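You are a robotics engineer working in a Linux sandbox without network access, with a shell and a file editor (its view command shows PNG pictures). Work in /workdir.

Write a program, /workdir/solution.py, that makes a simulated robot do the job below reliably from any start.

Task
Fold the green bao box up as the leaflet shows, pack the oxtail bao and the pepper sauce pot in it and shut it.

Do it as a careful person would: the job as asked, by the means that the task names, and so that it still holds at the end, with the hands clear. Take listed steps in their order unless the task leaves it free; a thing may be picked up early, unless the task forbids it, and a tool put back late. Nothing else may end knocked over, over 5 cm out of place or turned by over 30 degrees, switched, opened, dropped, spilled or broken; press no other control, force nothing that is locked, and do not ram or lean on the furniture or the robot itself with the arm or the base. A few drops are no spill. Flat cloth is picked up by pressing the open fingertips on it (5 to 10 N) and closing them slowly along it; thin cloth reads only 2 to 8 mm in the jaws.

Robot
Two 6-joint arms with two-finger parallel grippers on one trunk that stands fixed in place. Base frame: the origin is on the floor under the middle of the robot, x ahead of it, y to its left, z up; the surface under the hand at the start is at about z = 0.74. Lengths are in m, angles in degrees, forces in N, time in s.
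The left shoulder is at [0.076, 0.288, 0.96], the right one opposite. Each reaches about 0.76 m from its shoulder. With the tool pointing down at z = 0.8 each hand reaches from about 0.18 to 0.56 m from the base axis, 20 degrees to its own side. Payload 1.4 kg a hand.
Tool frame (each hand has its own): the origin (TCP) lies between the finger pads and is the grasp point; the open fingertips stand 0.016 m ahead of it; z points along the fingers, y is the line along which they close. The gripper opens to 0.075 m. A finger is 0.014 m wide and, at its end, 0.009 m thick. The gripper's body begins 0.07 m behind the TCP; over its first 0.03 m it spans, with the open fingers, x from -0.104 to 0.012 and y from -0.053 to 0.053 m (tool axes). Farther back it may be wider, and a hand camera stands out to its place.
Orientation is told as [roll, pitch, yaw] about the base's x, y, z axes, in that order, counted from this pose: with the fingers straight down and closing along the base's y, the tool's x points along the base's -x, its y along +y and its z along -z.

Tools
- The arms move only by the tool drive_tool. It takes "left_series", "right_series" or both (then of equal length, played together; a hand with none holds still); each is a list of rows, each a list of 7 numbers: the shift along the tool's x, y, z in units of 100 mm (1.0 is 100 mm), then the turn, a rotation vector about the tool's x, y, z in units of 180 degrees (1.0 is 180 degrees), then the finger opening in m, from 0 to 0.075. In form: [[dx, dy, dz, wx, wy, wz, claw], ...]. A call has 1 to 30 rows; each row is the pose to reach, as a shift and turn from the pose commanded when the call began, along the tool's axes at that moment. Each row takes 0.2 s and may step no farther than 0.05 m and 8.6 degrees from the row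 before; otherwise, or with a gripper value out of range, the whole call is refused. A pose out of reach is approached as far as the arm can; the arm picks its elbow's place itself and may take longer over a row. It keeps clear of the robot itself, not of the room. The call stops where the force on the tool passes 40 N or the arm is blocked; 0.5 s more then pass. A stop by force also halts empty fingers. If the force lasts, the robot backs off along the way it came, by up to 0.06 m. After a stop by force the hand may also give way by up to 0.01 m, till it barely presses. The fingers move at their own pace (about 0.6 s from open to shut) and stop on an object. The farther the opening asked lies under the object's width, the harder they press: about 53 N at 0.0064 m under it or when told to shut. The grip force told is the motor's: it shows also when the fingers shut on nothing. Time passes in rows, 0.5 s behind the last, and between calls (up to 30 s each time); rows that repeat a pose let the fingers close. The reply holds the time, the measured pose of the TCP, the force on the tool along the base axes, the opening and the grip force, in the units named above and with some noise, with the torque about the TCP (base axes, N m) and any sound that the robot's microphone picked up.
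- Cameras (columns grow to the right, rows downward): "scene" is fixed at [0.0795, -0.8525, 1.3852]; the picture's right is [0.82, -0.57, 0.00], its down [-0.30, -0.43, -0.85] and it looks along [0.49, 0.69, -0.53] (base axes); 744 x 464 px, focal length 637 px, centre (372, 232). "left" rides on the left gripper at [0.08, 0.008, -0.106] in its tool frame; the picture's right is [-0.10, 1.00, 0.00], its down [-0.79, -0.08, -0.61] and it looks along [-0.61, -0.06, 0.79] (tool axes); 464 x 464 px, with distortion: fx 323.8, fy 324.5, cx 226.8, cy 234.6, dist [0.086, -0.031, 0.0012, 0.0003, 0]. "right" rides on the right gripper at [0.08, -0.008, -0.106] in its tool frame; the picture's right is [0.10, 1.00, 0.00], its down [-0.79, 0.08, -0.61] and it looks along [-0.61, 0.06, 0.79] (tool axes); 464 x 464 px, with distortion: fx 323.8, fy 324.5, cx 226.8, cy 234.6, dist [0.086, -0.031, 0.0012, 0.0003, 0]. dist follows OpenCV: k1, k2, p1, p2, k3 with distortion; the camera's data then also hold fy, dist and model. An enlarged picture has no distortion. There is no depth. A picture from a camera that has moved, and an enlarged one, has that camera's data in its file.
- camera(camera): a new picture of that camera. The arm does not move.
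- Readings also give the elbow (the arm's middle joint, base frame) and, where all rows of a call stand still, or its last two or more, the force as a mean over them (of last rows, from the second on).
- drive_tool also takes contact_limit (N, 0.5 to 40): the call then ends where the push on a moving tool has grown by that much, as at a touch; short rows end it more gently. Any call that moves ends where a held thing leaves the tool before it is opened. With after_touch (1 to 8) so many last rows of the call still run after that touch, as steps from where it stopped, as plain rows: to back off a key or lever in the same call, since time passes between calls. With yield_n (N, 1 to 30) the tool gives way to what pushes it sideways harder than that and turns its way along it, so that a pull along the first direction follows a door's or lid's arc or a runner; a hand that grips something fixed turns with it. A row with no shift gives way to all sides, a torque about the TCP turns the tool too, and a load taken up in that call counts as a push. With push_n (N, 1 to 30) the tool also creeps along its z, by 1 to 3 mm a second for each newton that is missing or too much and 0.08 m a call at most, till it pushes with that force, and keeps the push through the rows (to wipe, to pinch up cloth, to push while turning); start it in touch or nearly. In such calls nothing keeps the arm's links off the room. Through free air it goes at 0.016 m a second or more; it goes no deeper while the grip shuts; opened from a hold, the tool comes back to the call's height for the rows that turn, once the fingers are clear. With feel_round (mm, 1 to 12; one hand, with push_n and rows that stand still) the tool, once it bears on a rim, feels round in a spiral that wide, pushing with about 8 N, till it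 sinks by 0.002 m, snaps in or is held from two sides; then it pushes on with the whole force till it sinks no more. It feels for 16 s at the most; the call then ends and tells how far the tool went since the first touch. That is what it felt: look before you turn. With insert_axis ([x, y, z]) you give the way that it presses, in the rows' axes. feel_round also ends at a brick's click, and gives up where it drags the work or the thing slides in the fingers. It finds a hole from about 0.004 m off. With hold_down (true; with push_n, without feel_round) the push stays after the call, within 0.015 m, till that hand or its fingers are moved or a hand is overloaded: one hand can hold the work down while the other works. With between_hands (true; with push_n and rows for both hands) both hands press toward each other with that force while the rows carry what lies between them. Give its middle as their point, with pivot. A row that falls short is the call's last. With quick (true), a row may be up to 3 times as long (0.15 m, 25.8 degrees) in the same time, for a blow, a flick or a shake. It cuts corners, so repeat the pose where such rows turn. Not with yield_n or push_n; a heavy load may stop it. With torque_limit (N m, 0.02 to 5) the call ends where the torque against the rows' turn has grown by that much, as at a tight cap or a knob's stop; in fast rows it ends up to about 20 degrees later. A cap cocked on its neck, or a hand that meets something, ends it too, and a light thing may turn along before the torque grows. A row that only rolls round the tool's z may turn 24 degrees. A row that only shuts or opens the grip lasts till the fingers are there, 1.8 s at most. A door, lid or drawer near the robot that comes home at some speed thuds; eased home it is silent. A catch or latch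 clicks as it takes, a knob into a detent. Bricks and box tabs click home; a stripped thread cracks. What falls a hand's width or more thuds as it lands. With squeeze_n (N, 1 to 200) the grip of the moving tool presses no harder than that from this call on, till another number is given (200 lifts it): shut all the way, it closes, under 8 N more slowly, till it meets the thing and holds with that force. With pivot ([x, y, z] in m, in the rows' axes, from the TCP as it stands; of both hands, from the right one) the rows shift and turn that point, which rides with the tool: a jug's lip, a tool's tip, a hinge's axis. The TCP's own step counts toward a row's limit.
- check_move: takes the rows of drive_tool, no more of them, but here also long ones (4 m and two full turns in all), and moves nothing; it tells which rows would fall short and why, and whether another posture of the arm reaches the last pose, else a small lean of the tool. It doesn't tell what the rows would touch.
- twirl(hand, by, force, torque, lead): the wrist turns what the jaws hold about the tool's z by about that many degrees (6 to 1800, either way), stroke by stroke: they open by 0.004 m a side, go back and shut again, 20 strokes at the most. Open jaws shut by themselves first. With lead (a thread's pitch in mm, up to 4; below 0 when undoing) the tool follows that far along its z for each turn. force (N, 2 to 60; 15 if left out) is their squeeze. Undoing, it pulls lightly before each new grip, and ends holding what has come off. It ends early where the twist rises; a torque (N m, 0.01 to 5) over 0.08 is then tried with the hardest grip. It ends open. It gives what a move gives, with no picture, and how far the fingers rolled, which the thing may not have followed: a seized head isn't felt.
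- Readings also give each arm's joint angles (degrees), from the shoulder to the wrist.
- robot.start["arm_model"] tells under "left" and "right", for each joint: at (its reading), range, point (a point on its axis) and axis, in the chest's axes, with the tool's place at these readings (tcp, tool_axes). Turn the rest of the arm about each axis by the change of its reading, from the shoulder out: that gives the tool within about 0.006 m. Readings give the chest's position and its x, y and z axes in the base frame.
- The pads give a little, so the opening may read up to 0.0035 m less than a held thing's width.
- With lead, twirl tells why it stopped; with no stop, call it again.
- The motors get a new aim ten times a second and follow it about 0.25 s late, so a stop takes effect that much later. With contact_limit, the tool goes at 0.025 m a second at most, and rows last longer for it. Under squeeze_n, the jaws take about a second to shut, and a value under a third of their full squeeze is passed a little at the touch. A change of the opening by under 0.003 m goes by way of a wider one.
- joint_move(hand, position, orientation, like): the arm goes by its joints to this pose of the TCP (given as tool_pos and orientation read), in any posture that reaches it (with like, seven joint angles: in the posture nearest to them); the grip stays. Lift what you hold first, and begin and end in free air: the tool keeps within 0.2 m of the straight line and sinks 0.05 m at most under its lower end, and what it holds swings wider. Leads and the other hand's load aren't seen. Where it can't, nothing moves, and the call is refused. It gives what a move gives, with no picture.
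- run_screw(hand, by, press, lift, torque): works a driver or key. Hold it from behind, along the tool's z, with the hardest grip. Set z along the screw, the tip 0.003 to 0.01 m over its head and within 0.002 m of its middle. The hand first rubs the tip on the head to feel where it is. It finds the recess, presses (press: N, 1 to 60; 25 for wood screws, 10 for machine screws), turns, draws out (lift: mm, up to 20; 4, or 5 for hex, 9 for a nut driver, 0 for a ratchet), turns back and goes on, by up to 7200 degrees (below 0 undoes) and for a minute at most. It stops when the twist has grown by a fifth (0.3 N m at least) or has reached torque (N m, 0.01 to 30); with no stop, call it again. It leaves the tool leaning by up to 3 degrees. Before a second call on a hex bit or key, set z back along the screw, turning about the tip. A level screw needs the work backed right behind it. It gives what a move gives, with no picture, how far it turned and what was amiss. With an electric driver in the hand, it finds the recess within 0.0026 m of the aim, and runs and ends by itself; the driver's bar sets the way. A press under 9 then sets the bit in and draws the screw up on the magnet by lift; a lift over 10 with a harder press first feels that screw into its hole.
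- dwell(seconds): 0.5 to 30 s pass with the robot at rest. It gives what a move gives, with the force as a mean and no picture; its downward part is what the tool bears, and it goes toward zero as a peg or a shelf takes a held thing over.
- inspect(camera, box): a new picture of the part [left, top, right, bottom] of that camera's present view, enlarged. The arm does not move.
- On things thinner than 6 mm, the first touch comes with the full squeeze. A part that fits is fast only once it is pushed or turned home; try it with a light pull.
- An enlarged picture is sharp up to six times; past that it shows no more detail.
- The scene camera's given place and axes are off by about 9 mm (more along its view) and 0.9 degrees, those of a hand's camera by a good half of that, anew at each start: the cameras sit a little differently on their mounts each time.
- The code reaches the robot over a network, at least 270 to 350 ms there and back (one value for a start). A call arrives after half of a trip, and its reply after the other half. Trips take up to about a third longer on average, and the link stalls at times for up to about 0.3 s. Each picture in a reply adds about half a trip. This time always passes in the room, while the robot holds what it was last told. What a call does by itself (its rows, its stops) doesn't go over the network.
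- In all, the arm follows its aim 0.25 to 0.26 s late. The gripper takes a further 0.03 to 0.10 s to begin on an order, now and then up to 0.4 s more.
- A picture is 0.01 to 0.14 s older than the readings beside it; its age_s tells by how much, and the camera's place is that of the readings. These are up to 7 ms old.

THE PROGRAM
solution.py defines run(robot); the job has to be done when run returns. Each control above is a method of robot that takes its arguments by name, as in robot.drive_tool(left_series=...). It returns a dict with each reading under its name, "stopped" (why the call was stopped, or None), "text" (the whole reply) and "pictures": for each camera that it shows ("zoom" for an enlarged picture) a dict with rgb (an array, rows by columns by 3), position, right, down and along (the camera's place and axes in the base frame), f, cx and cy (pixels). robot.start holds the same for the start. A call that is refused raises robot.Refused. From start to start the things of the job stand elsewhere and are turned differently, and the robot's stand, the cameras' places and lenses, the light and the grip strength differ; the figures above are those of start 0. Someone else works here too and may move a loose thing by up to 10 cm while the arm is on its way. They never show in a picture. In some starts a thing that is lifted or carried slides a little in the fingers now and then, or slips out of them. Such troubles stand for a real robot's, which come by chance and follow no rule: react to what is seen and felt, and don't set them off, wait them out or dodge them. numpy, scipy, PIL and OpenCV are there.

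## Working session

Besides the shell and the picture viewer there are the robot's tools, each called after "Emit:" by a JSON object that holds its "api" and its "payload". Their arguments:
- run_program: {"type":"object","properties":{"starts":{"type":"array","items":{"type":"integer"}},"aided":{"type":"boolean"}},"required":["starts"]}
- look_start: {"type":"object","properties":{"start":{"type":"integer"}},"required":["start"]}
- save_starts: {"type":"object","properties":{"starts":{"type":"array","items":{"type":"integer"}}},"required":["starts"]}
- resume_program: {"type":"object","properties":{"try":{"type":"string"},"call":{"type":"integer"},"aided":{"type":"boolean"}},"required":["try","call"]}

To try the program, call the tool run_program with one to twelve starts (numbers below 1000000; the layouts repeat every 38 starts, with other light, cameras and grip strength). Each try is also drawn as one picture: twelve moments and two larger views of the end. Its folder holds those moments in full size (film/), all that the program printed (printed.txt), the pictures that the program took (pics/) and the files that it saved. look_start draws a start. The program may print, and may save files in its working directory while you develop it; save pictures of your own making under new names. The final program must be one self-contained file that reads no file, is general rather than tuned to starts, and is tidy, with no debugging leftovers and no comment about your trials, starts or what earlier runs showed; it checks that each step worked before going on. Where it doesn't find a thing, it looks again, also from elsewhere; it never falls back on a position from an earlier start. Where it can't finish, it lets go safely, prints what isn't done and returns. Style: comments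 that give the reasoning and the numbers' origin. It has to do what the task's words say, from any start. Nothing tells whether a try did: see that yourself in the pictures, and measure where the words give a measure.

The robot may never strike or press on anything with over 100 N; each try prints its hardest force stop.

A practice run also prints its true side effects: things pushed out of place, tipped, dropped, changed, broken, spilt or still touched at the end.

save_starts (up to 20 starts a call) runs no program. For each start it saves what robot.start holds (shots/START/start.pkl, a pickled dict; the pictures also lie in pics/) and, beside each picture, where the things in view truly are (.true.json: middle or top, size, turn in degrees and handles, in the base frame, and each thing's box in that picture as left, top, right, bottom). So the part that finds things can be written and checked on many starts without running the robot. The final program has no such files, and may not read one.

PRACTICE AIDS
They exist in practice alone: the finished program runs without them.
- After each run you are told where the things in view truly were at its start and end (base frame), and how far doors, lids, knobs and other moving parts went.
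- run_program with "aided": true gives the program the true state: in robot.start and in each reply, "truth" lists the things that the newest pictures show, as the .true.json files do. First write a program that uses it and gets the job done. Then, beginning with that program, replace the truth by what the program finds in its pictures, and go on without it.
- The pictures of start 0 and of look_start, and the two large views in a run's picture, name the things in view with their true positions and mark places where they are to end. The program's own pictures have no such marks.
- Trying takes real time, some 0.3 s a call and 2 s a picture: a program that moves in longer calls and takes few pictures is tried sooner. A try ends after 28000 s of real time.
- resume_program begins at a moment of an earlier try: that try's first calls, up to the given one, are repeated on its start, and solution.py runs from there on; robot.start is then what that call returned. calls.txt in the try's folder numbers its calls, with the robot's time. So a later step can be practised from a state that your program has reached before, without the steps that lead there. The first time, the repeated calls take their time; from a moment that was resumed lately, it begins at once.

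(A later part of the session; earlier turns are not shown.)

View /workdir/runs/092_start215/film.png

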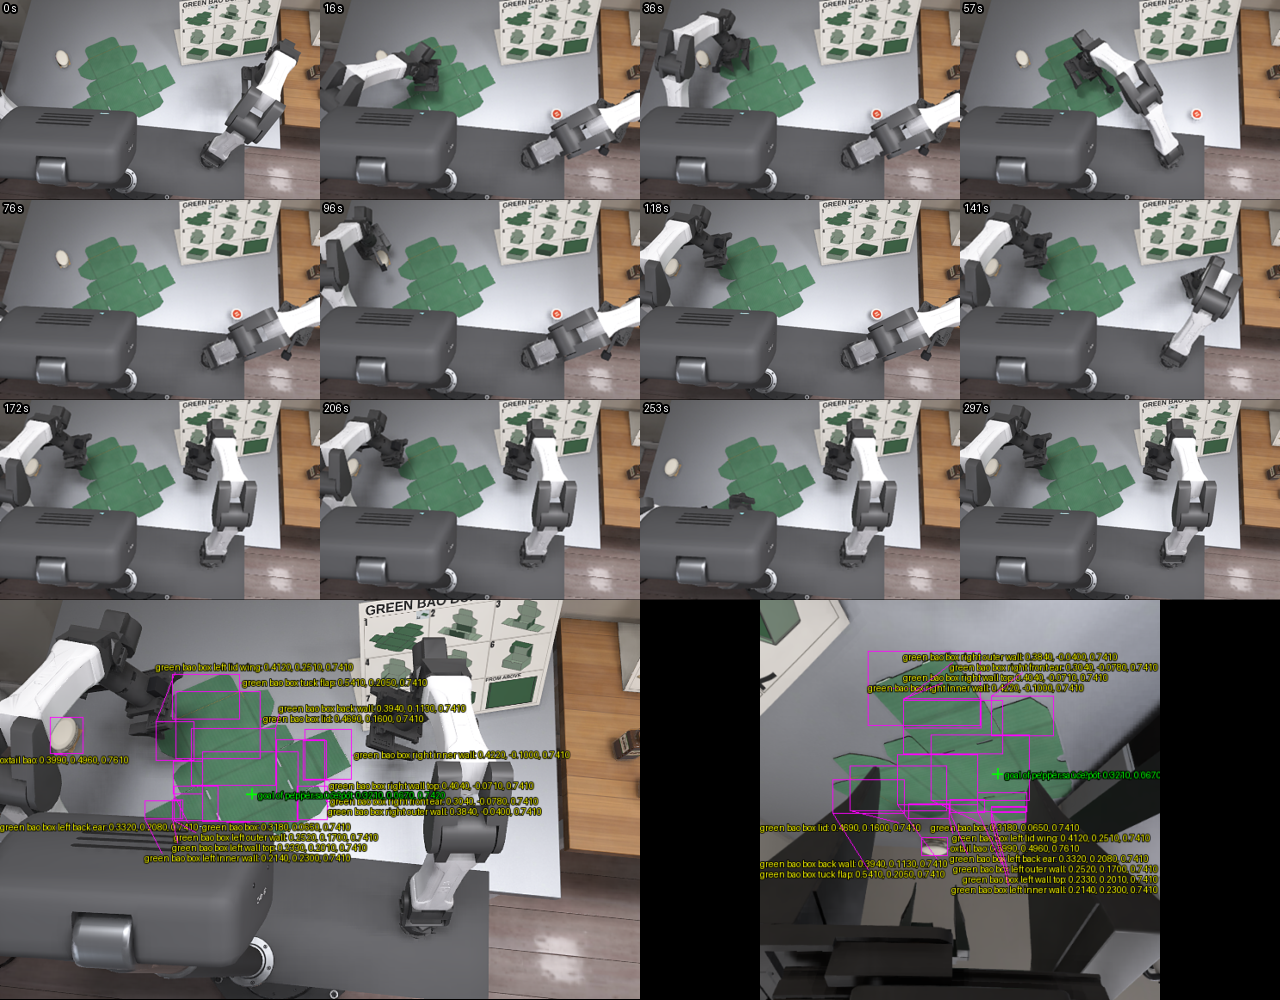

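```bash
cd /workdir; cat new/h_place.py; cat new/m_run.py
```

```text
# ---------------------------------------------------------------- doing, checking and repeating

# The back wall is folded with the lid turned to the left, clear of the leaflet and in the left wrist's
# range. All else is done square to the robot, as near as the trunk lets a leaning hand come.
BACK_PLACE, MAIN_PLACE = lying(0.378, 0.015, 15), lying(0.405, 0, 0)


def attempt(rig, step, *arguments):
    """Run a step, bring both hands home however it ends, and look at the result."""
    try:
        step(rig, *arguments)
        home(rig)
    except Stopped:
        retreat(rig)
    see(rig)


def in_place(rig, slack=1.0):
    dx, dy = rig.box[:2, 3] - rig.place[:2, 3]
    return max(abs(dx) / 0.008, abs(dy) / 0.015, abs(heading(rig.box) - heading(rig.place)) / 3) < slack


def bring_to_place(rig, slack=1.0):
    for force in (9, 9, 9, 9, 12, 12, 15, 15):       # a fingertip that presses too lightly slips on the card
        if in_place(rig, slack) or rig.folds["lid"] > 15:       # a lid that is partly down bars the front wall
            return
        if all(rig.folds[side + " outer"] + rig.folds[side + " inner"] < 25 for side in SIDES):
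            attempt(rig, drag, force)
        else:
            attempt(rig, slide)
        slack = min(slack, 1.3)
    if not in_place(rig, 2):
        raise Failure("the box could not be moved to where the hands reach it")


def repeat(rig, what, done, step, *arguments, tries=4):
    """Attempt a step until a look shows it done; the box is put back first if it has strayed."""
    for _ in range(tries):
        if not done():
            bring_to_place(rig, 2)
            attempt(rig, step, *arguments)
    if not done():
        raise Failure(what)


# ---------------------------------------------------------------- moving the box

def next_stroke(rig):
    """Where one drag is to bring the blank. The leaflet stands at the far right, so a lid that points
    to the right is swung round farther to the left."""
    turn, goal = heading(rig.box), rig.place
    if turn < -8 and rig.folds["back"] < 20:
        goal = lying(0.36, 0.12, min(turn + (30 if rig.box[1, 3] > 0.07 else 10), 10))
    return lying(*goal[:2, 3], turn + np.clip(heading(goal) - turn, -30, 30))


def finger_spot(rig, arm, goal):
    """The point of the flat card, farthest to the hand's side, that stays over the table and in reach."""
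    flat = [number for number, name in enumerate(NAMES)
            if rig.folds["back"] + rig.folds["left wing"] < 10 or name.endswith(("inner", "top", "outer"))]
    cells = np.argwhere(~grown(~np.isin(RASTER, flat), 22)[::5, ::5])
    spots = np.c_[cells * 0.005 - 0.32, np.zeros(len(cells))]
    ends = np.array([apply(T, spots) for T in (rig.box, goal)])
    stretch = np.linalg.norm((ends - arm.points[1])[..., :2], axis=2).max(0)
    awkward = np.maximum(0.33 - ends[..., 0].min(0), 0) + np.maximum(stretch - 0.44, 0)
    return spots[np.argmax(arm.sign * ends[..., 1].mean(0) - 10 * awkward - 0.1 * np.abs(spots[:, 0]))]


def drag(rig, force):
    """Slide the blank under a fingertip of each hand; one alone could not turn it."""
    goal = blend(rig.box, next_stroke(rig), 1.25)       # the card creeps back under the fingers
    spots = {arm: finger_spot(rig, arm, goal) for arm in rig.arms}

    def aim(arm, point, height=0.0, push=(0, 0, 0)):
        return Aim(hand_at(arm, point + height * UP, (0, -5, 5)), 0.0, push)

    def tips():
        return {arm: apply(arm.pose, [0, 0, TIP]) for arm in spots}

    here = {arm: apply(rig.box, spot) for arm, spot in spots.items()}
    rig.settle({arm: [aim(arm, p, 0.1), aim(arm, p, 0.012)] for arm, p in here.items()}, squeeze_n=FULL)
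    rig.move({arm: [aim(arm, p), aim(arm, p, 0, -force * UP)] for arm, p in here.items()}, step=0.008, hold=1)
    ends = {arm: apply(goal @ inv(rig.box), p) for arm, p in tips().items()}
    for friction in (0.5, 0.55, 0.65, 0.75):
        here = tips()
        way = {arm: np.linalg.norm(ends[arm] - p) for arm, p in here.items()}
        if max(way.values()) < 0.006:
            break
        push = {arm: force * (friction * (ends[arm] - p) / max(way[arm], 0.006) - UP) for arm, p in here.items()}
        rig.move({arm: [aim(arm, p, 0, push[arm]), aim(arm, ends[arm], 0, push[arm])] for arm, p in here.items()},
                 step=0.01, hold=1)
    rig.box = blend(rig.box, goal, 0.8)
    rig.move({arm: [aim(arm, p, 0, -2 * UP), aim(arm, p, 0.012), aim(arm, p, 0.1)] for arm, p in tips().items()})


def on_front_wall(rig, arm, angle, grip, back=0.0, force=0, y=0.063):
    """The aim that has the front wall's upper part between the fingers, drawn back along them."""
    spot = apply(panel_frames({"front": angle})["front"], [-0.111, arm.sign * y, 0])
    R = ry(angle - 90) @ hand_axes(arm, 90, -37, 0)
    return Aim(rig.box @ pose(R, spot - back * R[:, 2]), grip, -force * UP, (0, 0, 0))


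def grip_front(rig, arm, force, y=0.063):
    angle = rig.folds["front"]
    rig.settle({arm: [on_front_wall(rig, arm, angle, 0.035, back, y=y) for back in (0.09, 0.045)]}, squeeze_n=FULL)
    rig.move({arm: on_front_wall(rig, arm, angle, 0.035, y=y)}, step=0.015)
    rig.move({arm: on_front_wall(rig, arm, angle, 0.0, y=y)}, hold=3)
    check_pinch(arm)
    rig.move({arm: on_front_wall(rig, arm, angle, 0.0, 0, force, y)}, step=0.012)


def release_front(rig, arm, angle, y=0.063):
    rig.move({arm: [on_front_wall(rig, arm, angle, grip, back, y=y)
                    for grip, back in [(0, 0)] + [(0.035, 0)] * 3 + [(0.035, 0.09)]]})


def check_pinch(arm):
    if arm.width < 0.0005:       # card reads 0.5 to 1.8 mm, empty fingers 0.4 at the most
        raise Stopped("the fingers missed the card")


def slide(rig, square=False):
    """Slide the standing box by its front wall. Between locked sides, that wall then stays as it is turned."""
    half_up = {arm: 20 < rig.folds[arm.side + " outer"] < 80 for arm in rig.arms}       # such a flap is in the way
    arm, angle = min(rig.arms, key=lambda arm: half_up[arm] - arm.sign * (rig.box[1, 3] - 0.03)), rig.folds["front"]
    grip_front(rig, arm, 1, 0.045)
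    rig.box = rig.place
    rig.move({arm: on_front_wall(rig, arm, angle, 0.0, 0, 1, 0.045)}, step=0.008, hold=2)
    if square:
        rig.move({arm: [on_front_wall(rig, arm, a, 0.0, 0, 12, 0.045) for a in (angle, 91)]}, step=0.012, hold=3)
        angle = rig.folds["front"] = 89
    release_front(rig, arm, angle, 0.045)
# ---------------------------------------------------------------- the job

def prepare(rig, items):
    """Calibrate roughly, clear the table, lay the blank ready, and calibrate again where the work is."""
    surveys = survey(rig)
    for item in items:
        park(rig, item)
    home(rig)
    see(rig)
    rig.place = BACK_PLACE
    bring_to_place(rig)
    survey(rig, surveys)
    home(rig)


def fold_back_wall(rig, items):
    see(rig)
    repeat(rig, "the back wall could not be lifted",
           lambda: rig.folds["back"] > 35 and rig.folds["left wing"] < 8, raise_back, tries=6)
    repeat(rig, "the back wall does not stand", lambda: rig.folds["back"] > 77, overfold_back, tries=6)


def fold_front_wall(rig, items):
    rig.place = MAIN_PLACE
    bring_to_place(rig)
    repeat(rig, "the front wall does not stand", lambda: rig.folds["front"] > 78, overfold_front, tries=6)


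def fold_all_ears(rig, items):
    for arm in (rig.right, rig.left):
        repeat(rig, f"the {arm.side} ears are not in",
               lambda: min(rig.folds[f"{arm.side} {wall} ear"] for wall in ("back", "front")) >= EAR_IN,
               fold_ears, arm, tries=3)


def fold_sides(rig, items):
    for arm in rig.arms:
        repeat(rig, f"the {arm.side} side wall is not locked",
               lambda: arm.side in rig.locked and rig.folds[arm.side + " outer"] > 80, fold_side, arm)


def pack_items(rig, items):
    for item in items:
        bring_to_place(rig, 2)
        pack(rig, item)
        see(rig)
    attempt(rig, slide, True)


def fold_wings(rig, items):
    rig.folds.update(lid=0, tuck=0)       # no step has bent them yet, and the looks so far hardly showed them
    see(rig)
    for arm in rig.arms:
        repeat(rig, f"the lid's {arm.side} wing is not in",
               lambda: rig.folds[arm.side + " wing"] >= WING_IN and rig.folds["tuck"] >= TUCK_BENT,
               fold_lid_flaps, arm, tries=3)


def close_box(rig, items):
    repeat(rig, "the lid does not stay shut", lambda: rig.folds["back"] + rig.folds["lid"] > 172,
           shut_lid, tries=3)


STAGES = [("get ready", prepare), ("fold the back wall up", fold_back_wall),
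          ("fold the front wall up", fold_front_wall), ("fold the ears in", fold_all_ears),
          ("fold and lock the side walls", fold_sides), ("pack the bao and the pot", pack_items),
          ("fold the lid's wings and tuck", fold_wings), ("shut the lid", close_box)]


def run(robot):
    rig = Rig(robot)
    items = things_to_pack(rig)
    for number, (_, stage) in enumerate(STAGES):
        try:
            stage(rig, items)
        except (Failure, robot.Refused) as failure:
            print(f"Stopped: {failure}. Not done: {'; '.join(name for name, _ in STAGES[number:])}.")
            try:
                retreat(rig)
            except (Failure, robot.Refused):
                print("The hands could not be drawn clear.")
            return
    print("The box is folded, packed and shut.")
```

```bash
cd /workdir; cat new/a_base.py new/d_arm.py new/e_hands.py
```

```text
"""Fold the bao box as its leaflet shows, pack the bao and the sauce pot, and shut the lid.

The card springs back to about 0.55 of the angle that it was folded to, so every crease is folded
far past the right angle. The arms read their own place only to some degrees, so they are first
calibrated on the flat blank. After each step a model of the blank is fitted to the pictures, and
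the step is repeated where the fit shows that it did not take.
"""
import re
from itertools import product

import cv2
import numpy as np
from scipy.optimize import least_squares
from scipy.spatial import cKDTree
from scipy.spatial.transform import Rotation

TABLE = 0.74
UP = np.array([0, 0, 1.0])
DOWN = np.diag([-1.0, 1.0, -1.0])       # a tool's axes at orientation [0, 0, 0]


class Failure(Exception):
    """A step could not be done; the text says which."""


class Stopped(Failure):
    """A move ended early or missed what it was to take; the step may be tried again."""


# ---------------------------------------------------------------- poses (4 x 4, m and degrees)

def rot(vec):
    """Rotation matrix of a rotation vector in radians."""
    return cv2.Rodrigues(np.asarray(vec, float).reshape(3, 1))[0]


def rotvec(R):
    return Rotation.from_matrix(R).as_rotvec()


def rx(deg):
    return rot([np.radians(deg), 0, 0])


def ry(deg):
    return rot([0, np.radians(deg), 0])


def rz(deg):
    return rot([0, 0, np.radians(deg)])


def pose(R=None, p=(0, 0, 0)):
    T = np.eye(4)
    if R is not None:
        T[:3, :3] = R
    T[:3, 3] = p
    return T


def inv(T):
    return pose(T[:3, :3].T, -T[:3, :3].T @ T[:3, 3])


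def apply(T, P):
    return np.asarray(P, float) @ T[:3, :3].T + T[:3, 3]


def about(point, vec):
    """The motion that turns by a rotation vector about an axis through a point."""
    R = rot(vec)
    return pose(R, np.asarray(point) - R @ point)


def blend(A, B, share):
    R = rot(share * rotvec(B[:3, :3] @ A[:3, :3].T)) @ A[:3, :3]
    return pose(R, (1 - share) * A[:3, 3] + share * B[:3, 3])


def gap(A, B):
    """Distance and angle between two poses."""
    return (np.linalg.norm(A[:3, 3] - B[:3, 3]),
            np.degrees(np.linalg.norm(rotvec(A[:3, :3] @ B[:3, :3].T))))


def heading(T):
    return np.degrees(np.arctan2(T[1, 0], T[0, 0]))


def unit(v):
    v = np.asarray(v, float)
    return v / np.linalg.norm(v)


def corners(xs, ys, zs):
    return np.array([[x, y, z] for x in xs for y in ys for z in zs], float)


def steps(a, b, size=9):
    return np.linspace(a, b, int(np.ceil(abs(b - a) / size)) + 1)


def keyed(keys, x):
    """The row of a table that belongs to x, by its first column."""
    keys = np.array(keys, float)
    return [np.interp(x, keys[:, 0], column) for column in keys[:, 1:].T]
# ---------------------------------------------------------------- the arms

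TIP, THICK, HALF = 0.016, 0.009, 0.007     # a fingertip: ahead of the TCP, its thickness, half its width
OPEN = 0.075
FULL = 200                                 # the squeeze_n that lifts the limit on the grip
STIFFNESS = np.array([80, 80, 80, 12, 12, 10.0])                # N m per radian, from pressing on the table
FRICTION = np.radians([0.17, 0.33, 0.30, 0.20, 0.25, 0.25])     # how far a moving joint trails in free air
HAND = [corners((-0.104, 0.012), (-0.06, 0.06), (-0.09, -0.058)),          # the gripper's body,
        corners((-0.075, -0.013), (-0.031, 0.031), (-0.2, -0.09)),         # its motor
        corners((-0.02, 0.102), (-0.022, 0.022), (-0.128, -0.092))]        # and its camera
BALL = 1.1 * np.r_[np.eye(3), -np.eye(3), corners(*[(-0.58, 0.58)] * 3)]


def read_pose(reply, side):
    R = Rotation.from_euler("xyz", reply[side + "_orientation"], degrees=True).as_matrix()
    return pose(R @ DOWN, reply[side + "_tool_pos"])


def row_to(T, grip, command):
    D = inv(command) @ T
    return np.r_[D[:3, 3] * 10, rotvec(D[:3, :3]) / np.pi, np.clip(grip, 0, OPEN)].tolist()


class Aim:
    """A true tool pose, with the opening and a force that the tool's point `at` is to exert there."""

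    def __init__(self, target, grip=None, push=(0, 0, 0), at=(0, 0, TIP)):
        self.target, self.grip, self.push, self.at = target, grip, np.array(push, float), at


class Arm:
    """One arm: its kinematics, and how its true pose differs from the pose that it reads."""

    def __init__(self, start, side):
        model = start["arm_model"][side]
        self.side, self.sign = side, 1 if side == "left" else -1
        self.used = [i for i, (low, high) in enumerate(model["range"]) if high > low]
        chest = pose(np.array(start["chest axes"], float).T, start["chest position"])
        self.zero = np.radians(model["at"])[self.used]
        self.limits = np.radians(model["range"])[self.used]
        self.points = apply(chest, np.array(model["point"])[self.used])
        self.axes = np.array([unit(chest[:3, :3] @ model["axis"][i]) for i in self.used])
        axes = Rotation.from_matrix(np.array(model["tool_axes"], float).T).as_matrix()
        self.tool = chest @ pose(axes, model["tcp"])
        self.mount = self.told_mount = inv(read_pose(start, side)) @ told_camera(start["pictures"][side])
        self.error = np.zeros((3, 6))      # of each joint: offset, give under load, play
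        self.shift = np.zeros(3)           # of the whole arm
        self.sag = np.zeros(6)             # what weight leaves between command and reading
        self.way = np.zeros(6)             # the way that each joint last went, from -1 to 1
        self.update(start)
        self.command, self.grip = self.read, min(self.width, OPEN)
        self.lost = False                  # after a stop the command is only roughly known

    def update(self, reply):
        self.read = read_pose(reply, self.side)
        self.q = np.radians(reply[self.side + "_joint angles"])[self.used]
        self.width = reply[self.side + "_grip_width"]
        self.force = np.linalg.norm(reply[self.side + "_force"])

    def forward(self, q):
        """The tool's pose, and each joint's point and axis, at joint angles q."""
        R, t = np.eye(3), np.zeros(3)
        points, axes = np.empty((6, 3)), np.empty((6, 3))
        for j, (p, a, angle) in enumerate(zip(self.points, self.axes, q - self.zero)):
            points[j], axes[j] = R @ p + t, R @ a
            R = R @ rot(a * angle)
            t = points[j] - R @ p
        return pose(R, t) @ self.tool, points, axes

    def inverse(self, target, seed):
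        q = np.array(seed, float)
        for _ in range(40):
            T, points, axes = self.forward(q)
            miss = np.r_[target[:3, 3] - T[:3, 3], rotvec(target[:3, :3] @ T[:3, :3].T)]
            if np.abs(miss).max() < 1e-4:
                break
            J = np.vstack([np.cross(axes, T[:3, 3] - points).T, axes.T])
            step = np.linalg.solve(J.T @ J + 1e-5 * np.eye(6), J.T @ miss)
            q += step * min(1.0, 0.4 / np.abs(step).max())
        astray = np.abs(q - np.clip(q, *self.limits.T)).max() > 0.2       # into a posture that the arm lacks
        return self.inverse(target, self.zero) if astray and seed is not self.zero else q

    def within_limits(self, q, at):
        """Joint angles near q that the arm can take: the point `at` stays, the tool leans instead."""
        low, high = (self.limits + np.radians([2.5, -2.5])).T
        target = self.forward(q)[0]
        for _ in range(8 if ((q < low) | (q > high)).any() else 0):
            q = np.clip(q, low, high)
            free = (q > low) & (q < high)
            T, points, axes = self.forward(q)
            miss = np.r_[apply(target, at) - apply(T, at), 0.02 * rotvec(target[:3, :3] @ T[:3, :3].T)]
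            J = np.vstack([np.cross(axes, apply(T, at) - points).T, 0.02 * axes.T]) * free
            q = q + np.linalg.solve(J.T @ J + 1e-6 * np.eye(6), J.T @ miss)
        return q

    def margin(self, target):
        """How many degrees the tightest joint has left at this pose; below 0 it is out of reach."""
        q = self.inverse(target, self.zero)
        if gap(self.forward(q)[0], target)[0] > 0.001:
            return -90.0
        return np.degrees(min((q - self.limits[:, 0]).min(), (self.limits[:, 1] - q).min()))

    def loads(self, q):
        """What each kind of joint error scales with: 1, gravity's torque, and its sign."""
        T, p, axes = self.forward(q)
        middles = np.array([p[1], (p[1] + p[2]) / 2, (p[2] + p[3]) / 2, (p[3] + p[4]) / 2, p[5],
                            apply(T, [-0.04, 0, -0.09])])
        weights = np.outer([0, 1.4, 1.0, 0.45, 0.4, 0.7], -9.81 * UP)      # rough masses of the links
        moments = np.cumsum(np.cross(middles, weights)[::-1], 0)[::-1]
        torque = ((moments - np.cross(p, np.cumsum(weights[::-1], 0)[::-1])) * axes).sum(1)
        return np.array([np.ones(6), torque / 5, np.tanh(torque / 0.1)])

    def truly(self, q, loads):
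        """The tool's true pose while the joints read q."""
        return pose(None, self.shift) @ self.forward(q + (self.error * loads).sum(0))[0]

    def correction(self, q):
        """The motion that takes the pose as read to the true pose."""
        return self.truly(q, self.loads(q)) @ inv(self.forward(q)[0])

    @property
    def pose(self):
        return self.correction(self.q) @ self.read

    def hulls(self):
        """Convex parts that cover the fingers, the gripper, its motor and camera, and the links."""
        half = self.width / 2
        parts = [np.r_[corners((-HALF, HALF), (s * half, s * (half + THICK)), [TIP]),
                       corners((-0.074, HALF), (s * half, s * (half + 0.022)), [-0.058])] for s in (1, -1)]
        T, joints = self.pose, self.forward(self.q)[1]
        chain = np.r_[joints[1:5], [apply(T, [-0.044, 0, -0.19])]]
        return [apply(T, part) for part in parts + HAND] + [
            np.r_[a + radius * BALL, b + radius * BALL]
            for a, b, radius in zip(chain, chain[1:], (0.05, 0.075, 0.05, 0.045))]

    def commands(self, aims):
        """The (pose, opening) to command for each aim: soft joints need a lead to move and to push."""
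        q, last, grip, result = self.inverse(self.read, self.q), self.pose, self.grip, []
        for aim in aims:
            for share in (0.75, 1.0):
                before = q
                for _ in range(2):
                    q = self.inverse(inv(self.correction(q)) @ blend(last, aim.target, share), q)
                self.way = np.clip(self.way + (q - before) / FRICTION, -1, 1)
            q = self.within_limits(q, aim.at)
            T, points, axes = self.forward(q)
            lead = np.cross(axes, apply(T, aim.at) - points) @ aim.push / STIFFNESS
            last, grip = aim.target, grip if aim.grip is None else aim.grip
            led = np.clip(q + lead + self.sag + self.way * FRICTION, *(self.limits + np.radians([1, -1])).T)
            result.append((self.forward(led)[0], grip))
        return result


class Rig:
    """Both arms, moved by true poses in the base frame, and what is known of the box."""

    def __init__(self, robot):
        self.robot = robot
        self.left, self.right = self.arms = [Arm(robot.start, side) for side in SIDES]
        self.scene_fix = np.eye(4)         # the motion that takes the scene camera as told to its true pose
        self.scene_known = False           # whether that has been measured
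        self.box = self.place = None       # where the box is, and where it belongs for the present step
        self.folds = dict.fromkeys(CREASES, 0.0)       # the creases' angles as the steps expect them
        self.seen = dict(self.folds)                   # and as they were last seen
        self.clicks = 0                                # of tabs going home
        self.locked = set()                            # the sides whose tabs have clicked

    def other(self, arm):
        return self.right if arm is self.left else self.left

    def note(self, reply):
        self.clicks += str(reply.get("heard", "")).count("click")
        for arm in self.arms:
            arm.update(reply)
        return reply

    def play(self, paths, step=0.03, hold=0, carrying=False, **options):
        """Run {arm: [(commanded pose, opening), ...]} in rows of `step` and 8 degrees at the most."""
        rows = [{arm: (arm.command, arm.grip) for arm in paths}]
        for k in range(max(map(len, paths.values()))):
            last, aims = rows[-1], {arm: path[min(k, len(path) - 1)] for arm, path in paths.items()}
            spans = [np.array(gap(last[arm][0], aims[arm][0])) / [step, 8] for arm in paths]
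            count = max(1, int(np.ceil(np.max(spans) - 1e-6)))
            rows += [{arm: (blend(last[arm][0], T, s), last[arm][1] + s * (grip - last[arm][1]))
                      for arm, (T, grip) in aims.items()} for s in np.arange(1, count + 1) / count]
        rows = rows[1:] + rows[-1:] * hold
        while rows:
            series = {arm.side + "_series": [row_to(*row[arm], arm.command) for row in rows[:30]] for arm in paths}
            reply = self.note(self.robot.drive_tool(**series, **options))
            why = reply["stopped"]
            stop = re.search(r"in row (\d+)", why or "")
            played = min(int(stop[1]) if stop else 30, len(rows))
            for arm in paths:
                arm.command, arm.grip = rows[played - 1][arm]
                arm.lost |= f"{arm.side} hand out of reach" in reply["text"]
            rows = rows[played:]
            if why:       # a stop makes the measured pose the commanded one, of both hands
                resume = {arm: [(arm.command, arm.grip)] for arm in self.arms}
                for arm in self.arms:
                    arm.command, arm.lost = arm.read, True
                # Card that slides out from between the fingers ends a call too, and does no harm.
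                if carrying or "left the tool" not in why:
                    raise Stopped(why)
                self.play(resume, carrying=True)

    def move(self, paths, **options):
        """Like play, with a true pose or an Aim, or a list of them, for each arm."""
        paths = {arm: path if isinstance(path, list) else [path] for arm, path in paths.items()}
        self.play({arm: arm.commands([p if isinstance(p, Aim) else Aim(p) for p in path])
                   for arm, path in paths.items()}, **options)

    def settle(self, paths, **options):
        """Move through free air, and learn from what the soft joints left short."""
        self.move(paths, hold=1, **options)
        for arm, path in paths.items():
            end = path[-1] if isinstance(path, list) else path
            target = end.target if isinstance(end, Aim) else end
            rest = arm.inverse(arm.read, arm.q) + arm.way * FRICTION
            if arm.lost or gap(arm.pose, target)[0] > 0.015:
                arm.command, arm.lost = arm.forward(rest + arm.sag)[0], False
                self.move({arm: end}, hold=1)
            else:
                arm.sag += 0.3 * (np.clip(arm.inverse(arm.command, arm.q) - rest, -0.012, 0.012) - arm.sag)
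            if gap(arm.pose, target)[0] > 0.02:
                raise Stopped("a pose was out of reach")

    def swing(self, targets):
        """A long way through free air, with open jaws: even in the joints, it meets none of their ends."""
        paths = {}
        for arm, target in targets.items():
            way = np.linspace(arm.q, arm.inverse(inv(arm.correction(arm.q)) @ target, arm.zero), 5)[1:-1]
            paths[arm] = [Aim(T, OPEN) for T in [arm.correction(q) @ arm.forward(q)[0] for q in way] + [target]]
        self.settle(paths, step=0.045, squeeze_n=FULL)

    def reaches(self, arm, poses):
        """Whether the robot itself leaves room for the hand to go through these poses."""
        rows = [row_to(inv(arm.correction(arm.q)) @ T, OPEN, arm.command) for T in poses]
        return "fall short" not in self.robot.check_move(**{arm.side + "_series": rows})["text"]

    def hulls(self):
        return self.left.hulls() + self.right.hulls()

    def look(self, arm, play=0.005):
        """The view of a hand's camera."""
        picture = self.robot.camera(camera=arm.side)["pictures"][arm.side]
        arm.read = told_camera(picture) @ inv(arm.told_mount)
        return View(picture, arm.pose @ arm.mount, self.hulls(), play)

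    def look_down(self, points=None):
        """The scene camera's view, enlarged on these points if they are given and in it."""
        whole = self.robot.start["pictures"]["scene"]
        if points is not None:
            Q = apply(inv(self.scene_fix @ told_camera(whole)), points)
            uv = Q[:, :2] / Q[:, 2:] * whole["f"] + [whole["cx"], whole["cy"]]
            low, high = (np.clip(v, 0, whole["rgb"].shape[1::-1]) for v in (uv.min(0) - 25, uv.max(0) + 25))
        if points is None or (high - low).min() < 60:
            picture = self.robot.camera(camera="scene")["pictures"]["scene"]
        else:
            picture = self.robot.inspect(camera="scene", box=np.r_[low, high].round().tolist())["pictures"]["zoom"]
        return View(picture, self.scene_fix @ told_camera(picture), self.hulls(), 0.0007)
# ---------------------------------------------------------------- hand poses
# A hand's angles are (yaw, pitch, roll) as the right hand has them; the left one mirrors them. A pitch
# below 0 leans the hand toward its camera, which keeps the gripper's body off what lies ahead of it.

def hand_axes(arm, yaw, pitch, roll, lean=0.0):
    return ry(-lean) @ rz(-arm.sign * yaw) @ ry(pitch) @ rx(-arm.sign * roll) @ DOWN


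def hand_at(arm, tip, angles):
    """The tool pose that puts the middle between the fingertips on a point."""
    R = hand_axes(arm, *angles)
    return pose(R, np.asarray(tip, float) - TIP * R[:, 2])


def touch(rig, arm, point, toward, angles, push=(0, 0, 0), width=0.0, finger=0):
    """The aim that puts a fingertip's foremost corner, seen along `toward`, on a point of the box's frame."""
    R = hand_axes(arm, *angles)
    middle = np.array([0, finger * (width + THICK) / 2, TIP])
    half = np.array([HALF, THICK / 2 if finger else THICK + width / 2, 0])
    at = middle + half * np.clip(R.T @ toward / 0.15, -1, 1)
    return Aim(rig.box @ pose(R, point - R @ at), width, rig.box[:3, :3] @ push, at)


def press(rig, arm, folds, name, point, angles, force=0.0, **more):
    """The aim that pushes on a point of a panel's outer face while the creases have these angles."""
    frame = panel_frames(folds)[name]
    more.setdefault("push", force * frame[:3, 2])
    return touch(rig, arm, apply(frame, [*point, -CARD / 2]), frame[:3, 2], angles, **more)


def moved(rig, arm, aim, x, outward, z):
    """An aim shifted along the box's axes, without its push."""
    return Aim(pose(None, rig.box[:3, :3] @ [x, arm.sign * outward, z]) @ aim.target, aim.grip)


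def beside(arm):
    """From here a hand reaches all its work in a straight line, and sees the box between its fingers."""
    return hand_at(arm, (0.39, arm.sign * 0.22, TABLE + 0.17), (90, -28, 0))


def is_home(arm):
    return gap(arm.pose, beside(arm))[0] < 0.015


def home(rig, *arms):
    away = [arm for arm in arms or rig.arms if not is_home(arm) or arm.grip < OPEN]
    if any(arm.pose[0, 3] < 0.1 for arm in away):       # from back there a straight line meets the trunk
        rig.swing({arm: beside(arm) for arm in away})
    elif away:
        rig.settle({arm: [beside(arm)] + [Aim(beside(arm), OPEN)] * 2 for arm in away},
                   step=0.045, squeeze_n=FULL)


def retreat(rig, tries=3):
    """After a stop: take the load off, let go, and draw each hand back along its fingers and up."""
    try:
        for arm in rig.arms:
            if not is_home(arm):
                T, grip = arm.pose, min(arm.width + 0.015, OPEN)
                back = pose(None, 0.02 * UP - 0.06 * T[:3, 2]) @ T
                high = pose(None, max(TABLE + 0.14 - back[2, 3], 0) * UP) @ back
                rig.move({arm: [Aim(T), Aim(T, grip), Aim(T), Aim(T), back, high]}, step=0.02, squeeze_n=FULL)
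        home(rig)
    except Stopped:
        if tries == 1:
            raise
        retreat(rig, tries - 1)
```

```bash
cd /workdir; cat new/g_track.py; cat new/c_view.py
```

```text
# ---------------------------------------------------------------- following the box in pictures
# A state is the box's x, y (mm) and heading, then the creases' angles. The 5 mm strip on top of a side
# wall is too narrow to be seen by itself, so its angle counts with the inner wall's.

FREE = [name for name in CREASES if not name.endswith("top")]
SLOT = {name: 3 + number for number, name in enumerate(FREE)}
SCANS = [{"back": range(0, 101, 7)}, {"front": range(0, 101, 7)},
         {"lid": (-15, 0, 15, 30, 45, 60, 72, 83, 94), "tuck": (0, 45, 70, 95)}]
for side_ in SIDES:
    SCANS += [{side_ + " outer": range(0, 91, 18), side_ + " inner": (0, 30, 70, 112, 150, 180)}]
    SCANS += [{side_ + part: range(0, 113, 8)} for part in (" back ear", " front ear", " wing")]


def to_state(box, folds):
    return np.array([*box[:2, 3] * 1000, heading(box)] + [
        folds[name] + (folds[name[:-5] + "top"] if name.endswith("inner") else 0) for name in FREE])


def from_state(state):
    folds = dict(zip(FREE, state[3:]))
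    for side in SIDES:
        outer = np.clip(folds[side + " outer"], -2, 91)
        curl = min(folds[side + " inner"], 180 if outer > 70 else 130)      # only the tabs hold it right round
        top = np.interp(curl, (0, 30, 112, 180), (0, 6, 39, 87))       # its share, as the wall comes to rest
        folds.update({side + " outer": outer, side + " top": top, side + " inner": curl - top})
        for ear in (side + " back ear", side + " front ear"):
            if outer > 25:         # the ears are then shut in
                folds[ear] = np.clip(folds[ear], 75 + outer / 6, 105 - outer / 6)
    return lying(*state[:2] / 1000, state[2]), folds


class Shape:
    """The card in a state: its panels' frames and its rims, in the base frame."""

    def __init__(self, state):
        box, folds = from_state(state)
        self.frames = box @ np.array(list(panel_frames(folds).values()))
        turns, shifts = self.frames[RIMS.panel, :3, :3], self.frames[RIMS.panel, :3, 3]
        self.point = np.einsum("nij,nj->ni", turns, RIMS.point) + shifts
        self.along, self.normal = np.einsum("nij,nj->ni", turns, RIMS.along), turns[:, :, 2]
        # A cut edge always shows, a crease only as far as it is bent.
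        self.shows = np.r_[1, np.clip(np.abs([folds[name] for name in CREASES]) / 90, 0, 0.6)][RIMS.crease]

    def facing(self, eye):
        """The rims of the faces that are turned to an eye."""
        return self.point + CARD / 2 * np.sign(((eye - self.point) * self.normal).sum(1))[:, None] * self.normal

    def in_sight(self, eye):
        """Which rim points no panel hides from an eye."""
        flat = (np.vstack([self.point, eye]) - self.frames[:, None, :3, 3]) @ self.frames[:, :3, :3]
        panel, rim = np.nonzero(flat[:, :-1, 2] * np.sign(flat[:, -1:, 2]) < -0.001)
        point, eye = flat[panel, rim], flat[panel, -1]
        pierced = point + (eye - point) * point[:, 2:] / (point[:, 2:] - eye[:, 2:])
        return np.bincount(rim[panel_at(pierced) == panel], minlength=len(self.point)) == 0


class Evidence:
    """What a view says of a shape: where there is card, and where there are edges of each direction."""

    def __init__(self, view, box):
        self.view, self.eye, self.told = view, view.camera[:3, 3], view.camera
        self.mm = 1000 * np.linalg.norm(self.eye - box[:3, 3]) / view.f[0]       # a pixel's size at the box
        self.card = cv2.resize(np.where(view.blocked, 0, 2 * view.card - 1).astype(np.float32),
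                               None, fx=0.5, fy=0.5, interpolation=cv2.INTER_AREA)
        self.logs = cv2.GaussianBlur(np.log(view.rgb + 15), (0, 0), 0.7)
        down, right = np.gradient(self.logs, axis=(0, 1))
        slopes = [np.linalg.norm(right * np.cos(a) + down * np.sin(a), axis=2) for a in np.arange(8) * np.pi / 8]
        self.edges = []
        for k in range(8):       # grain and shadows change by under 0.04 a pixel
            edge = np.clip((slopes[k] - 1.2 * slopes[k - 4] - 0.03) / 0.08, 0, 1) * ~view.blocked
            self.edges.append(cv2.GaussianBlur(cv2.dilate(edge, np.ones((5, 5))), (0, 0), 1.5))
        self.edges = np.array(self.edges)

    def rims(self, shape):
        """Of the rim points that this view shows: their numbers, pixels, normals and weights in mm."""
        uv = self.view.pixels(shape.point)
        normals, length = image_normals(uv, self.view.pixels(shape.point + shape.along))
        shown = shape.in_sight(self.eye) & (sample(self.view.blocked, uv[None], 1.0)[0] == 0) & (shape.shows > 0.1)
        weight = np.minimum(length * self.mm, 8) * shape.shows
        return np.flatnonzero(shown), uv[shown], normals[shown], weight[shown]

    def area(self, shape, green=1.0):
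        """The mm2 of green that a shape covers, at the given worth, less the mm2 of all else."""
        def cells(frame, outline):
            return ((self.view.pixels(apply(frame, outline)) - 0.5) * 8).astype(np.int32)

        mask = np.zeros(self.card.shape, np.uint8)
        for frame, (*_, outline) in zip(shape.frames, PANELS.values()):
            cv2.fillPoly(mask, [cells(frame, outline)], 1, shift=4)
        lid = shape.frames[NAMES.index("lid")]
        if apply(inv(lid), self.eye)[2] < 0:       # its outside is printed in other colours
            cv2.fillPoly(mask, [cells(lid, PANELS["lid"][3])], 0, shift=4)
        return np.minimum(self.card[mask > 0], green).sum() * (2 * self.mm) ** 2

    def score(self, shape):
        """In mm of rim: an edge that is there gains 0.7, one that is not loses 0.3.

        Green counts for little, since a glossy table mirrors the card.
        """
        shown, uv, normals, weight = self.rims(shape)
        a, b = cKDTree(uv).query_pairs(6, output_type="ndarray").T       # rims on one line share its edge
        along = np.abs((normals[a, ::-1] * [1, -1] * (uv[b] - uv[a])).sum(1)) * self.mm
        twins = (np.abs((normals[a] * normals[b]).sum(1)) > 0.9) & (along < (weight / shape.shows[shown])[a] / 2)
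        weight = weight / (1 + np.bincount(np.r_[a[twins], b[twins]], minlength=len(uv)))
        direction = np.round(np.arctan2(normals[:, 1], normals[:, 0]) * 8 / np.pi).astype(int) % 8
        column, row = np.round(uv).astype(int).T
        return weight @ (self.edges[direction, row, column] - 0.3) + self.area(shape, 0.15) / 10


def refine(evidence, state, reaches=(7, 4, 2.5)):
    """Gauss-Newton from the rims to the nearest edges; each camera may turn within its play.

    Gives the state and the share of the visible rim that lies on an edge.
    """
    spread = np.r_[5, 5, 3, [8] * len(FREE), np.repeat([e.view.play for e in evidence], 3)]
    x = first = np.r_[state, np.zeros(3 * len(evidence))]
    count = len(state)

    def pixels(x):
        shape = Shape(x[:count])
        return [e.view.pixels(shape.facing(e.eye), e.told @ pose(rot(turn)))
                for e, turn in zip(evidence, x[count:].reshape(-1, 3))]

    for reach in reaches:
        now, shape, rows = pixels(x), Shape(x[:count]), []
        nudged = [pixels(x + step) for step in np.diag(spread / 50)]
        for k, e in enumerate(evidence):
            shown, _, normals, weight = e.rims(shape)
            if len(shown):
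                uv = now[k][shown]
                offset, step = find_edges(e.view, uv, normals, reach, lambda line: np.linalg.norm(
                    sample(e.logs, line + normals[:, None]) - sample(e.logs, line - normals[:, None]), axis=2))
                slopes = np.array([((other[k][shown] - uv) * normals).sum(1) * 50 for other in nudged]).T
                rows.append(np.c_[slopes, offset, weight, np.clip((step - 0.06) / 0.15, 0, 1)])
        if not rows:
            return state, 0.0
        rows = np.vstack(rows)
        J, (offset, weight, strength), change = rows[:, :-3], rows[:, -3:].T, np.zeros(len(x))
        for _ in range(6):       # 10 mm of rim count as one measurement, good to a pixel
            w = weight / 10 * strength / (1 + ((offset - J @ change) / (reach / 3)) ** 2)
            change = np.linalg.solve((J.T * w) @ J + np.eye(len(x)), (J.T * w) @ offset - (x - first) / spread)
        x = x + change * spread
    for e, turn in zip(evidence, x[count:].reshape(-1, 3)):
        e.view.camera = e.told @ pose(rot(turn))
    return x[:count], np.average(strength * (np.abs(offset - J @ change) < 1.5), weights=weight)


def track(views, box, seen, expected):
    """The box's pose and creases that explain the views best, and how well they do (0 to 1)."""
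    evidence = [Evidence(view, box) for view in views]
    guesses = np.array([to_state(box, expected), to_state(box, seen)])

    def score(state):       # a crease leaves both of its guesses only for good reasons
        shape, off = Shape(state), np.abs(state - guesses)[:, 3:]
        doubt = np.minimum(np.minimum(off[0], off[1] + 3), 30 + 0.2 * off[0]).sum()
        return sum(e.score(shape) for e in evidence) - 1.5 * doubt

    def overlap(state):     # coarse, but it leads to a box that has been moved far
        return sum(e.area(Shape(state)) for e in evidence)

    def climb(state, slots, sizes, score=score):
        best = score(state)
        for size in sizes:
            for _ in range(8):
                before = best
                for step in np.eye(len(state))[slots] * np.r_[1, 1, 0.5, [1] * len(FREE)] * size:
                    for trial in (state + step, state - step):
                        value = score(trial)
                        if value > best:
                            best, state = value, trial
                            break
                if best == before:
                    break
        return state

    starts = [*guesses, *(climb(guess, [0, 1, 2], (40, 15, 6), overlap) for guess in guesses)]
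    state = max((climb(start, [0, 1, 2], (12, 4)) for start in starts), key=score)
    for _ in range(3):
        before = state
        for scan in SCANS:
            slots = [SLOT[name] for name in scan]
            trials = np.tile(state, (np.prod([len(angles) for angles in scan.values()]), 1))
            trials[:, slots] = list(product(*scan.values()))
            state = max([climb(start, slots, (4,)) for start in (state, max(trials, key=score))], key=score)
        state, quality = refine(evidence, climb(state, [0, 1, 2], (4,)))
        if np.abs(state - before).max() < 10:
            break
    return *from_state(state), quality


def see(rig):
    """Fit the box's pose and creases to fresh pictures from the scene camera and the hands that are free."""
    free = [arm for arm in rig.arms if is_home(arm)]
    frames = panel_frames(rig.folds)
    points = apply(rig.box, np.vstack([apply(frames[name], PANELS[name][3]) for name in NAMES]))
    views = [rig.look(arm, 0.003) for arm in free]
    if rig.scene_known:        # as told, it is centimetres off at the table and would only mislead
        views.append(rig.look_down(points))
    box, folds, quality = track(views, rig.box, rig.seen, rig.folds)
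    if quality < 0.6 or gap(box, rig.box)[0] > 0.04:       # a good fit has 0.7 to 0.95 of its rim on edges
        for arm in free:
            rig.settle({arm: pose(None, 0.07 * UP) @ beside(arm)})
            views.append(rig.look(arm))
            home(rig, arm)
        if rig.scene_known:
            views.append(rig.look_down())
        box, folds, quality = track(views, box, rig.seen, rig.folds)
        if quality < 0.4:
            raise Failure("the box was not recognised")
    strayed = (np.array(gap(box, rig.box)) > (0.02, 7)).any()
    rig.box, rig.folds, rig.seen = box, folds, dict(folds)
    if strayed and len(free) < 2:
        raise Stopped("the box has moved under the hand that holds it")
# ---------------------------------------------------------------- pictures

def grown(mask, pixels):
    return cv2.dilate(mask.astype(np.uint8), np.ones((2 * pixels + 1,) * 2, np.uint8)) > 0


def sample(image, uv, outside=0.0):
    uv = np.asarray(uv, np.float32)
    return cv2.remap(image.astype(np.float32, copy=False), uv[..., 0], uv[..., 1], cv2.INTER_LINEAR,
                     borderMode=cv2.BORDER_CONSTANT, borderValue=(outside,) * 3)


def told_camera(picture):
    axes = np.array([picture[key] for key in ("right", "down", "along")]).T
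    return pose(Rotation.from_matrix(axes).as_matrix(), picture["position"])


class View:
    """A picture freed of lens distortion, its camera's true pose, and what the robot hides in it."""

    def __init__(self, picture, camera, hulls=(), play=0.005):
        self.camera = camera
        self.play = play             # by how many radians the camera may look past its pose
        self.f = np.array([picture["f"], picture.get("fy", picture["f"])])
        self.centre = np.array([picture["cx"], picture["cy"]]) - 0.5      # pixel centres at whole numbers
        lens = np.array([[self.f[0], 0, self.centre[0]], [0, self.f[1], self.centre[1]], [0, 0, 1]])
        distortion = np.array(picture.get("dist", np.zeros(5)), float)
        self.rgb = cv2.undistort(picture["rgb"].astype(np.float32), lens, distortion)
        self.light = self.rgb.mean(2)
        self.green = self.rgb[..., 1] - 0.5 * (self.rgb[..., 0] + self.rgb[..., 2])
        # Green lies 0.3 to 0.6 of the brightness over red and blue on the card, 0.06 at most on grey.
        red, green, blue = cv2.split(cv2.GaussianBlur(self.rgb, (0, 0), 0.8))
        self.card = (green - np.maximum(red, blue) > 0.09 * green + 2) & (self.light > 0)
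        robot = np.zeros(self.light.shape, np.uint8)
        for hull in hulls:
            if apply(inv(camera), hull)[:, 2].min() > 0.02:
                cv2.fillConvexPoly(robot, cv2.convexHull(self.pixels(hull).astype(np.int32)), 1)
        border = cv2.undistort(np.ones_like(self.light), lens, distortion) < 0.99
        self.blocked = grown((grown(robot, max(8, int(0.008 * self.f[0]))) & ~self.card) | border, 2)

    def pixels(self, P, camera=None):
        """Where points of the base frame show."""
        Q = apply(inv(self.camera if camera is None else camera), P)
        return np.clip(Q[..., :2] / np.maximum(Q[..., 2:], 1e-3), -9, 9) * self.f + self.centre

    def from_above(self, image, height, low, high, cell):
        """An image laid onto a level plane (rows along x, columns along y), and where it is known."""
        xs, ys = (np.arange(a, b, cell) for a, b in zip(low, high))
        uv = self.pixels(np.stack(np.meshgrid(xs, ys, [TABLE + height], indexing="ij"), -1)[:, :, 0])
        return sample(image, uv), sample(self.blocked, uv, 1.0) < 0.5


def find_blank(view, turns):
    """The pose of the flat blank that best covers the green in a view, and the share that agrees."""
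    cell, low = 0.005, np.array([-0.15, -0.75])
    card, known = view.from_above(view.card, 0, low, (1.0, 0.85), cell)
    evidence = ((2 * card - 1) * known).astype(np.float32)
    grid = np.stack(np.meshgrid(*[np.arange(-64, 65) * cell] * 2, [0], indexing="ij"), -1)[:, :, 0]
    best = (-np.inf,)
    for turn in turns:
        shape = panel_at(grid @ rz(turn)) >= 0
        template = (2.0 * shape - grown(shape, 5)).astype(np.float32)
        _, score, _, (column, row) = cv2.minMaxLoc(cv2.matchTemplate(evidence, template, cv2.TM_CCORR))
        if score > best[0]:
            shown = (np.abs(template) * known[row:row + 129, column:column + 129]).sum()
            best = (score, lying(*(low + (np.array([row, column]) + 64) * cell), turn),
                    score / max(shown, 0.5 * np.abs(template).sum()))
    return best[1:]


def find_edges(view, uv, normals, reach, strength):
    """Search along normals for the strongest edge: its offset in pixels, and its strength."""
    offsets = np.arange(-reach - 1, reach + 1.01, 0.5)
    line = uv[:, None] + normals[:, None] * offsets[:, None]
    found = np.where(sample(view.blocked, line, 1.0) > 0, 0, strength(line))
    peak = np.argmax((found * (1 - 0.4 * (offsets / reach) ** 2))[:, 2:-2], 1) + 2
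    near = peak[:, None] + np.arange(-2, 3)
    values = np.take_along_axis(found, near, 1)
    weights = np.maximum(values - 0.6 * values[:, 2:3], 0) + 1e-9
    return (weights * offsets[near]).sum(1) / weights.sum(1), values[:, 2]


def image_normals(uv, ahead):
    along = ahead - uv
    length = np.linalg.norm(along, axis=1) + 1e-9
    return along[:, ::-1] * [1, -1] / length[:, None], length


def fit_camera(view, box):
    """Set a view's camera to the pose from which the flat blank's outline fits; gives the points that do."""
    points = apply(box, RIMS.point[RIMS.outline] + UP * CARD / 2)
    ahead, out = (points + 0.2 * v[RIMS.outline] @ box[:3, :3].T for v in (RIMS.along, 0.004 * RIMS.out))
    first, x = view.camera, np.zeros(6)
    for reach in (22, 12, 6, 3, 3):
        uv = view.pixels(points)
        normals = image_normals(uv, view.pixels(ahead))[0]
        normals *= np.sign((normals * (view.pixels(out) - uv)).sum(1))[:, None]
        offset, step = find_edges(view, uv, normals, reach, lambda line: (
            sample(view.green, line - normals[:, None]) - sample(view.green, line + normals[:, None])))
        good = step > 8
        wanted = (uv * normals).sum(1) + offset

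        def misses(x):
            shown = view.pixels(points, first @ pose(rot(x[3:]), x[:3]))
            return np.r_[((shown * normals).sum(1) - wanted)[good], x / spread * reach * 0.2]

        spread = np.array([0.01] * 3 + [0.06] * 3)
        fit = least_squares(misses, x, loss="cauchy", f_scale=max(0.5, reach / 6), x_scale=spread)
        x = fit.x
        view.camera = first @ pose(rot(x[3:]), x[:3])
    return int((np.abs(fit.fun[:-6]) < 1).sum())


def find_item(view, item, low, high):
    """The item's pose, and how much of its oval shows an edge with the item's tint inside.

    The table may be lighter or darker than the item, so of the brightness only the edge's line counts.
    Slopes as gentle as a shadow's are taken out.
    """
    cell = 0.0015
    logs, known = view.from_above(np.log(view.rgb + 15), item.height, low, high, cell)

    def slope(image, blur, wide, faint):       # as a complex number, of length 1 on a clear edge
        rows, columns = np.gradient(cv2.GaussianBlur(image, (0, 0), blur) - cv2.GaussianBlur(image, (0, 0), wide))
        return (rows + 1j * columns) / np.sqrt(rows ** 2 + columns ** 2 + faint ** 2) * ~grown(~known, 3)

    tint, light = 0.4 * slope(logs @ item.tint, 1.3, 6, 0.008), 0.6 * slope(logs.mean(2), 0.8, 3, 0.01) ** 2
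    maps = [cv2.GaussianBlur(part.astype(np.float32), (0, 0), 0.8) for z in (tint, light) for part in (z.real, z.imag)]
    circle = np.exp(1j * np.linspace(0, 2 * np.pi, 96, endpoint=False))
    long, short = np.array(item.half_axes) / cell
    best = (-1, None)
    for turn in np.arange(0, 180, 180 if item.round else 4):
        turned = np.exp(1j * np.radians(turn))
        rim = (long * circle.real + 1j * short * circle.imag) * turned
        inward = -np.exp(1j * np.angle(short * circle.real + 1j * long * circle.imag)) * turned
        cells, score = tuple(np.round([rim.real + 30, rim.imag + 30]).astype(int)), 0
        for image, wanted in zip(maps, (inward.real, inward.imag, (inward ** 2).real, (inward ** 2).imag)):
            kernel = np.zeros((61, 61), np.float32)
            np.add.at(kernel, cells, wanted / len(rim))
            score = score + cv2.filter2D(image, -1, kernel, borderType=cv2.BORDER_CONSTANT)
        _, top, _, (column, row) = cv2.minMaxLoc(score)
        if top > best[0]:
            best = top, pose(rz(turn), np.r_[np.array(low) + np.array([row, column]) * cell, TABLE])
    return best[1], best[0]
```

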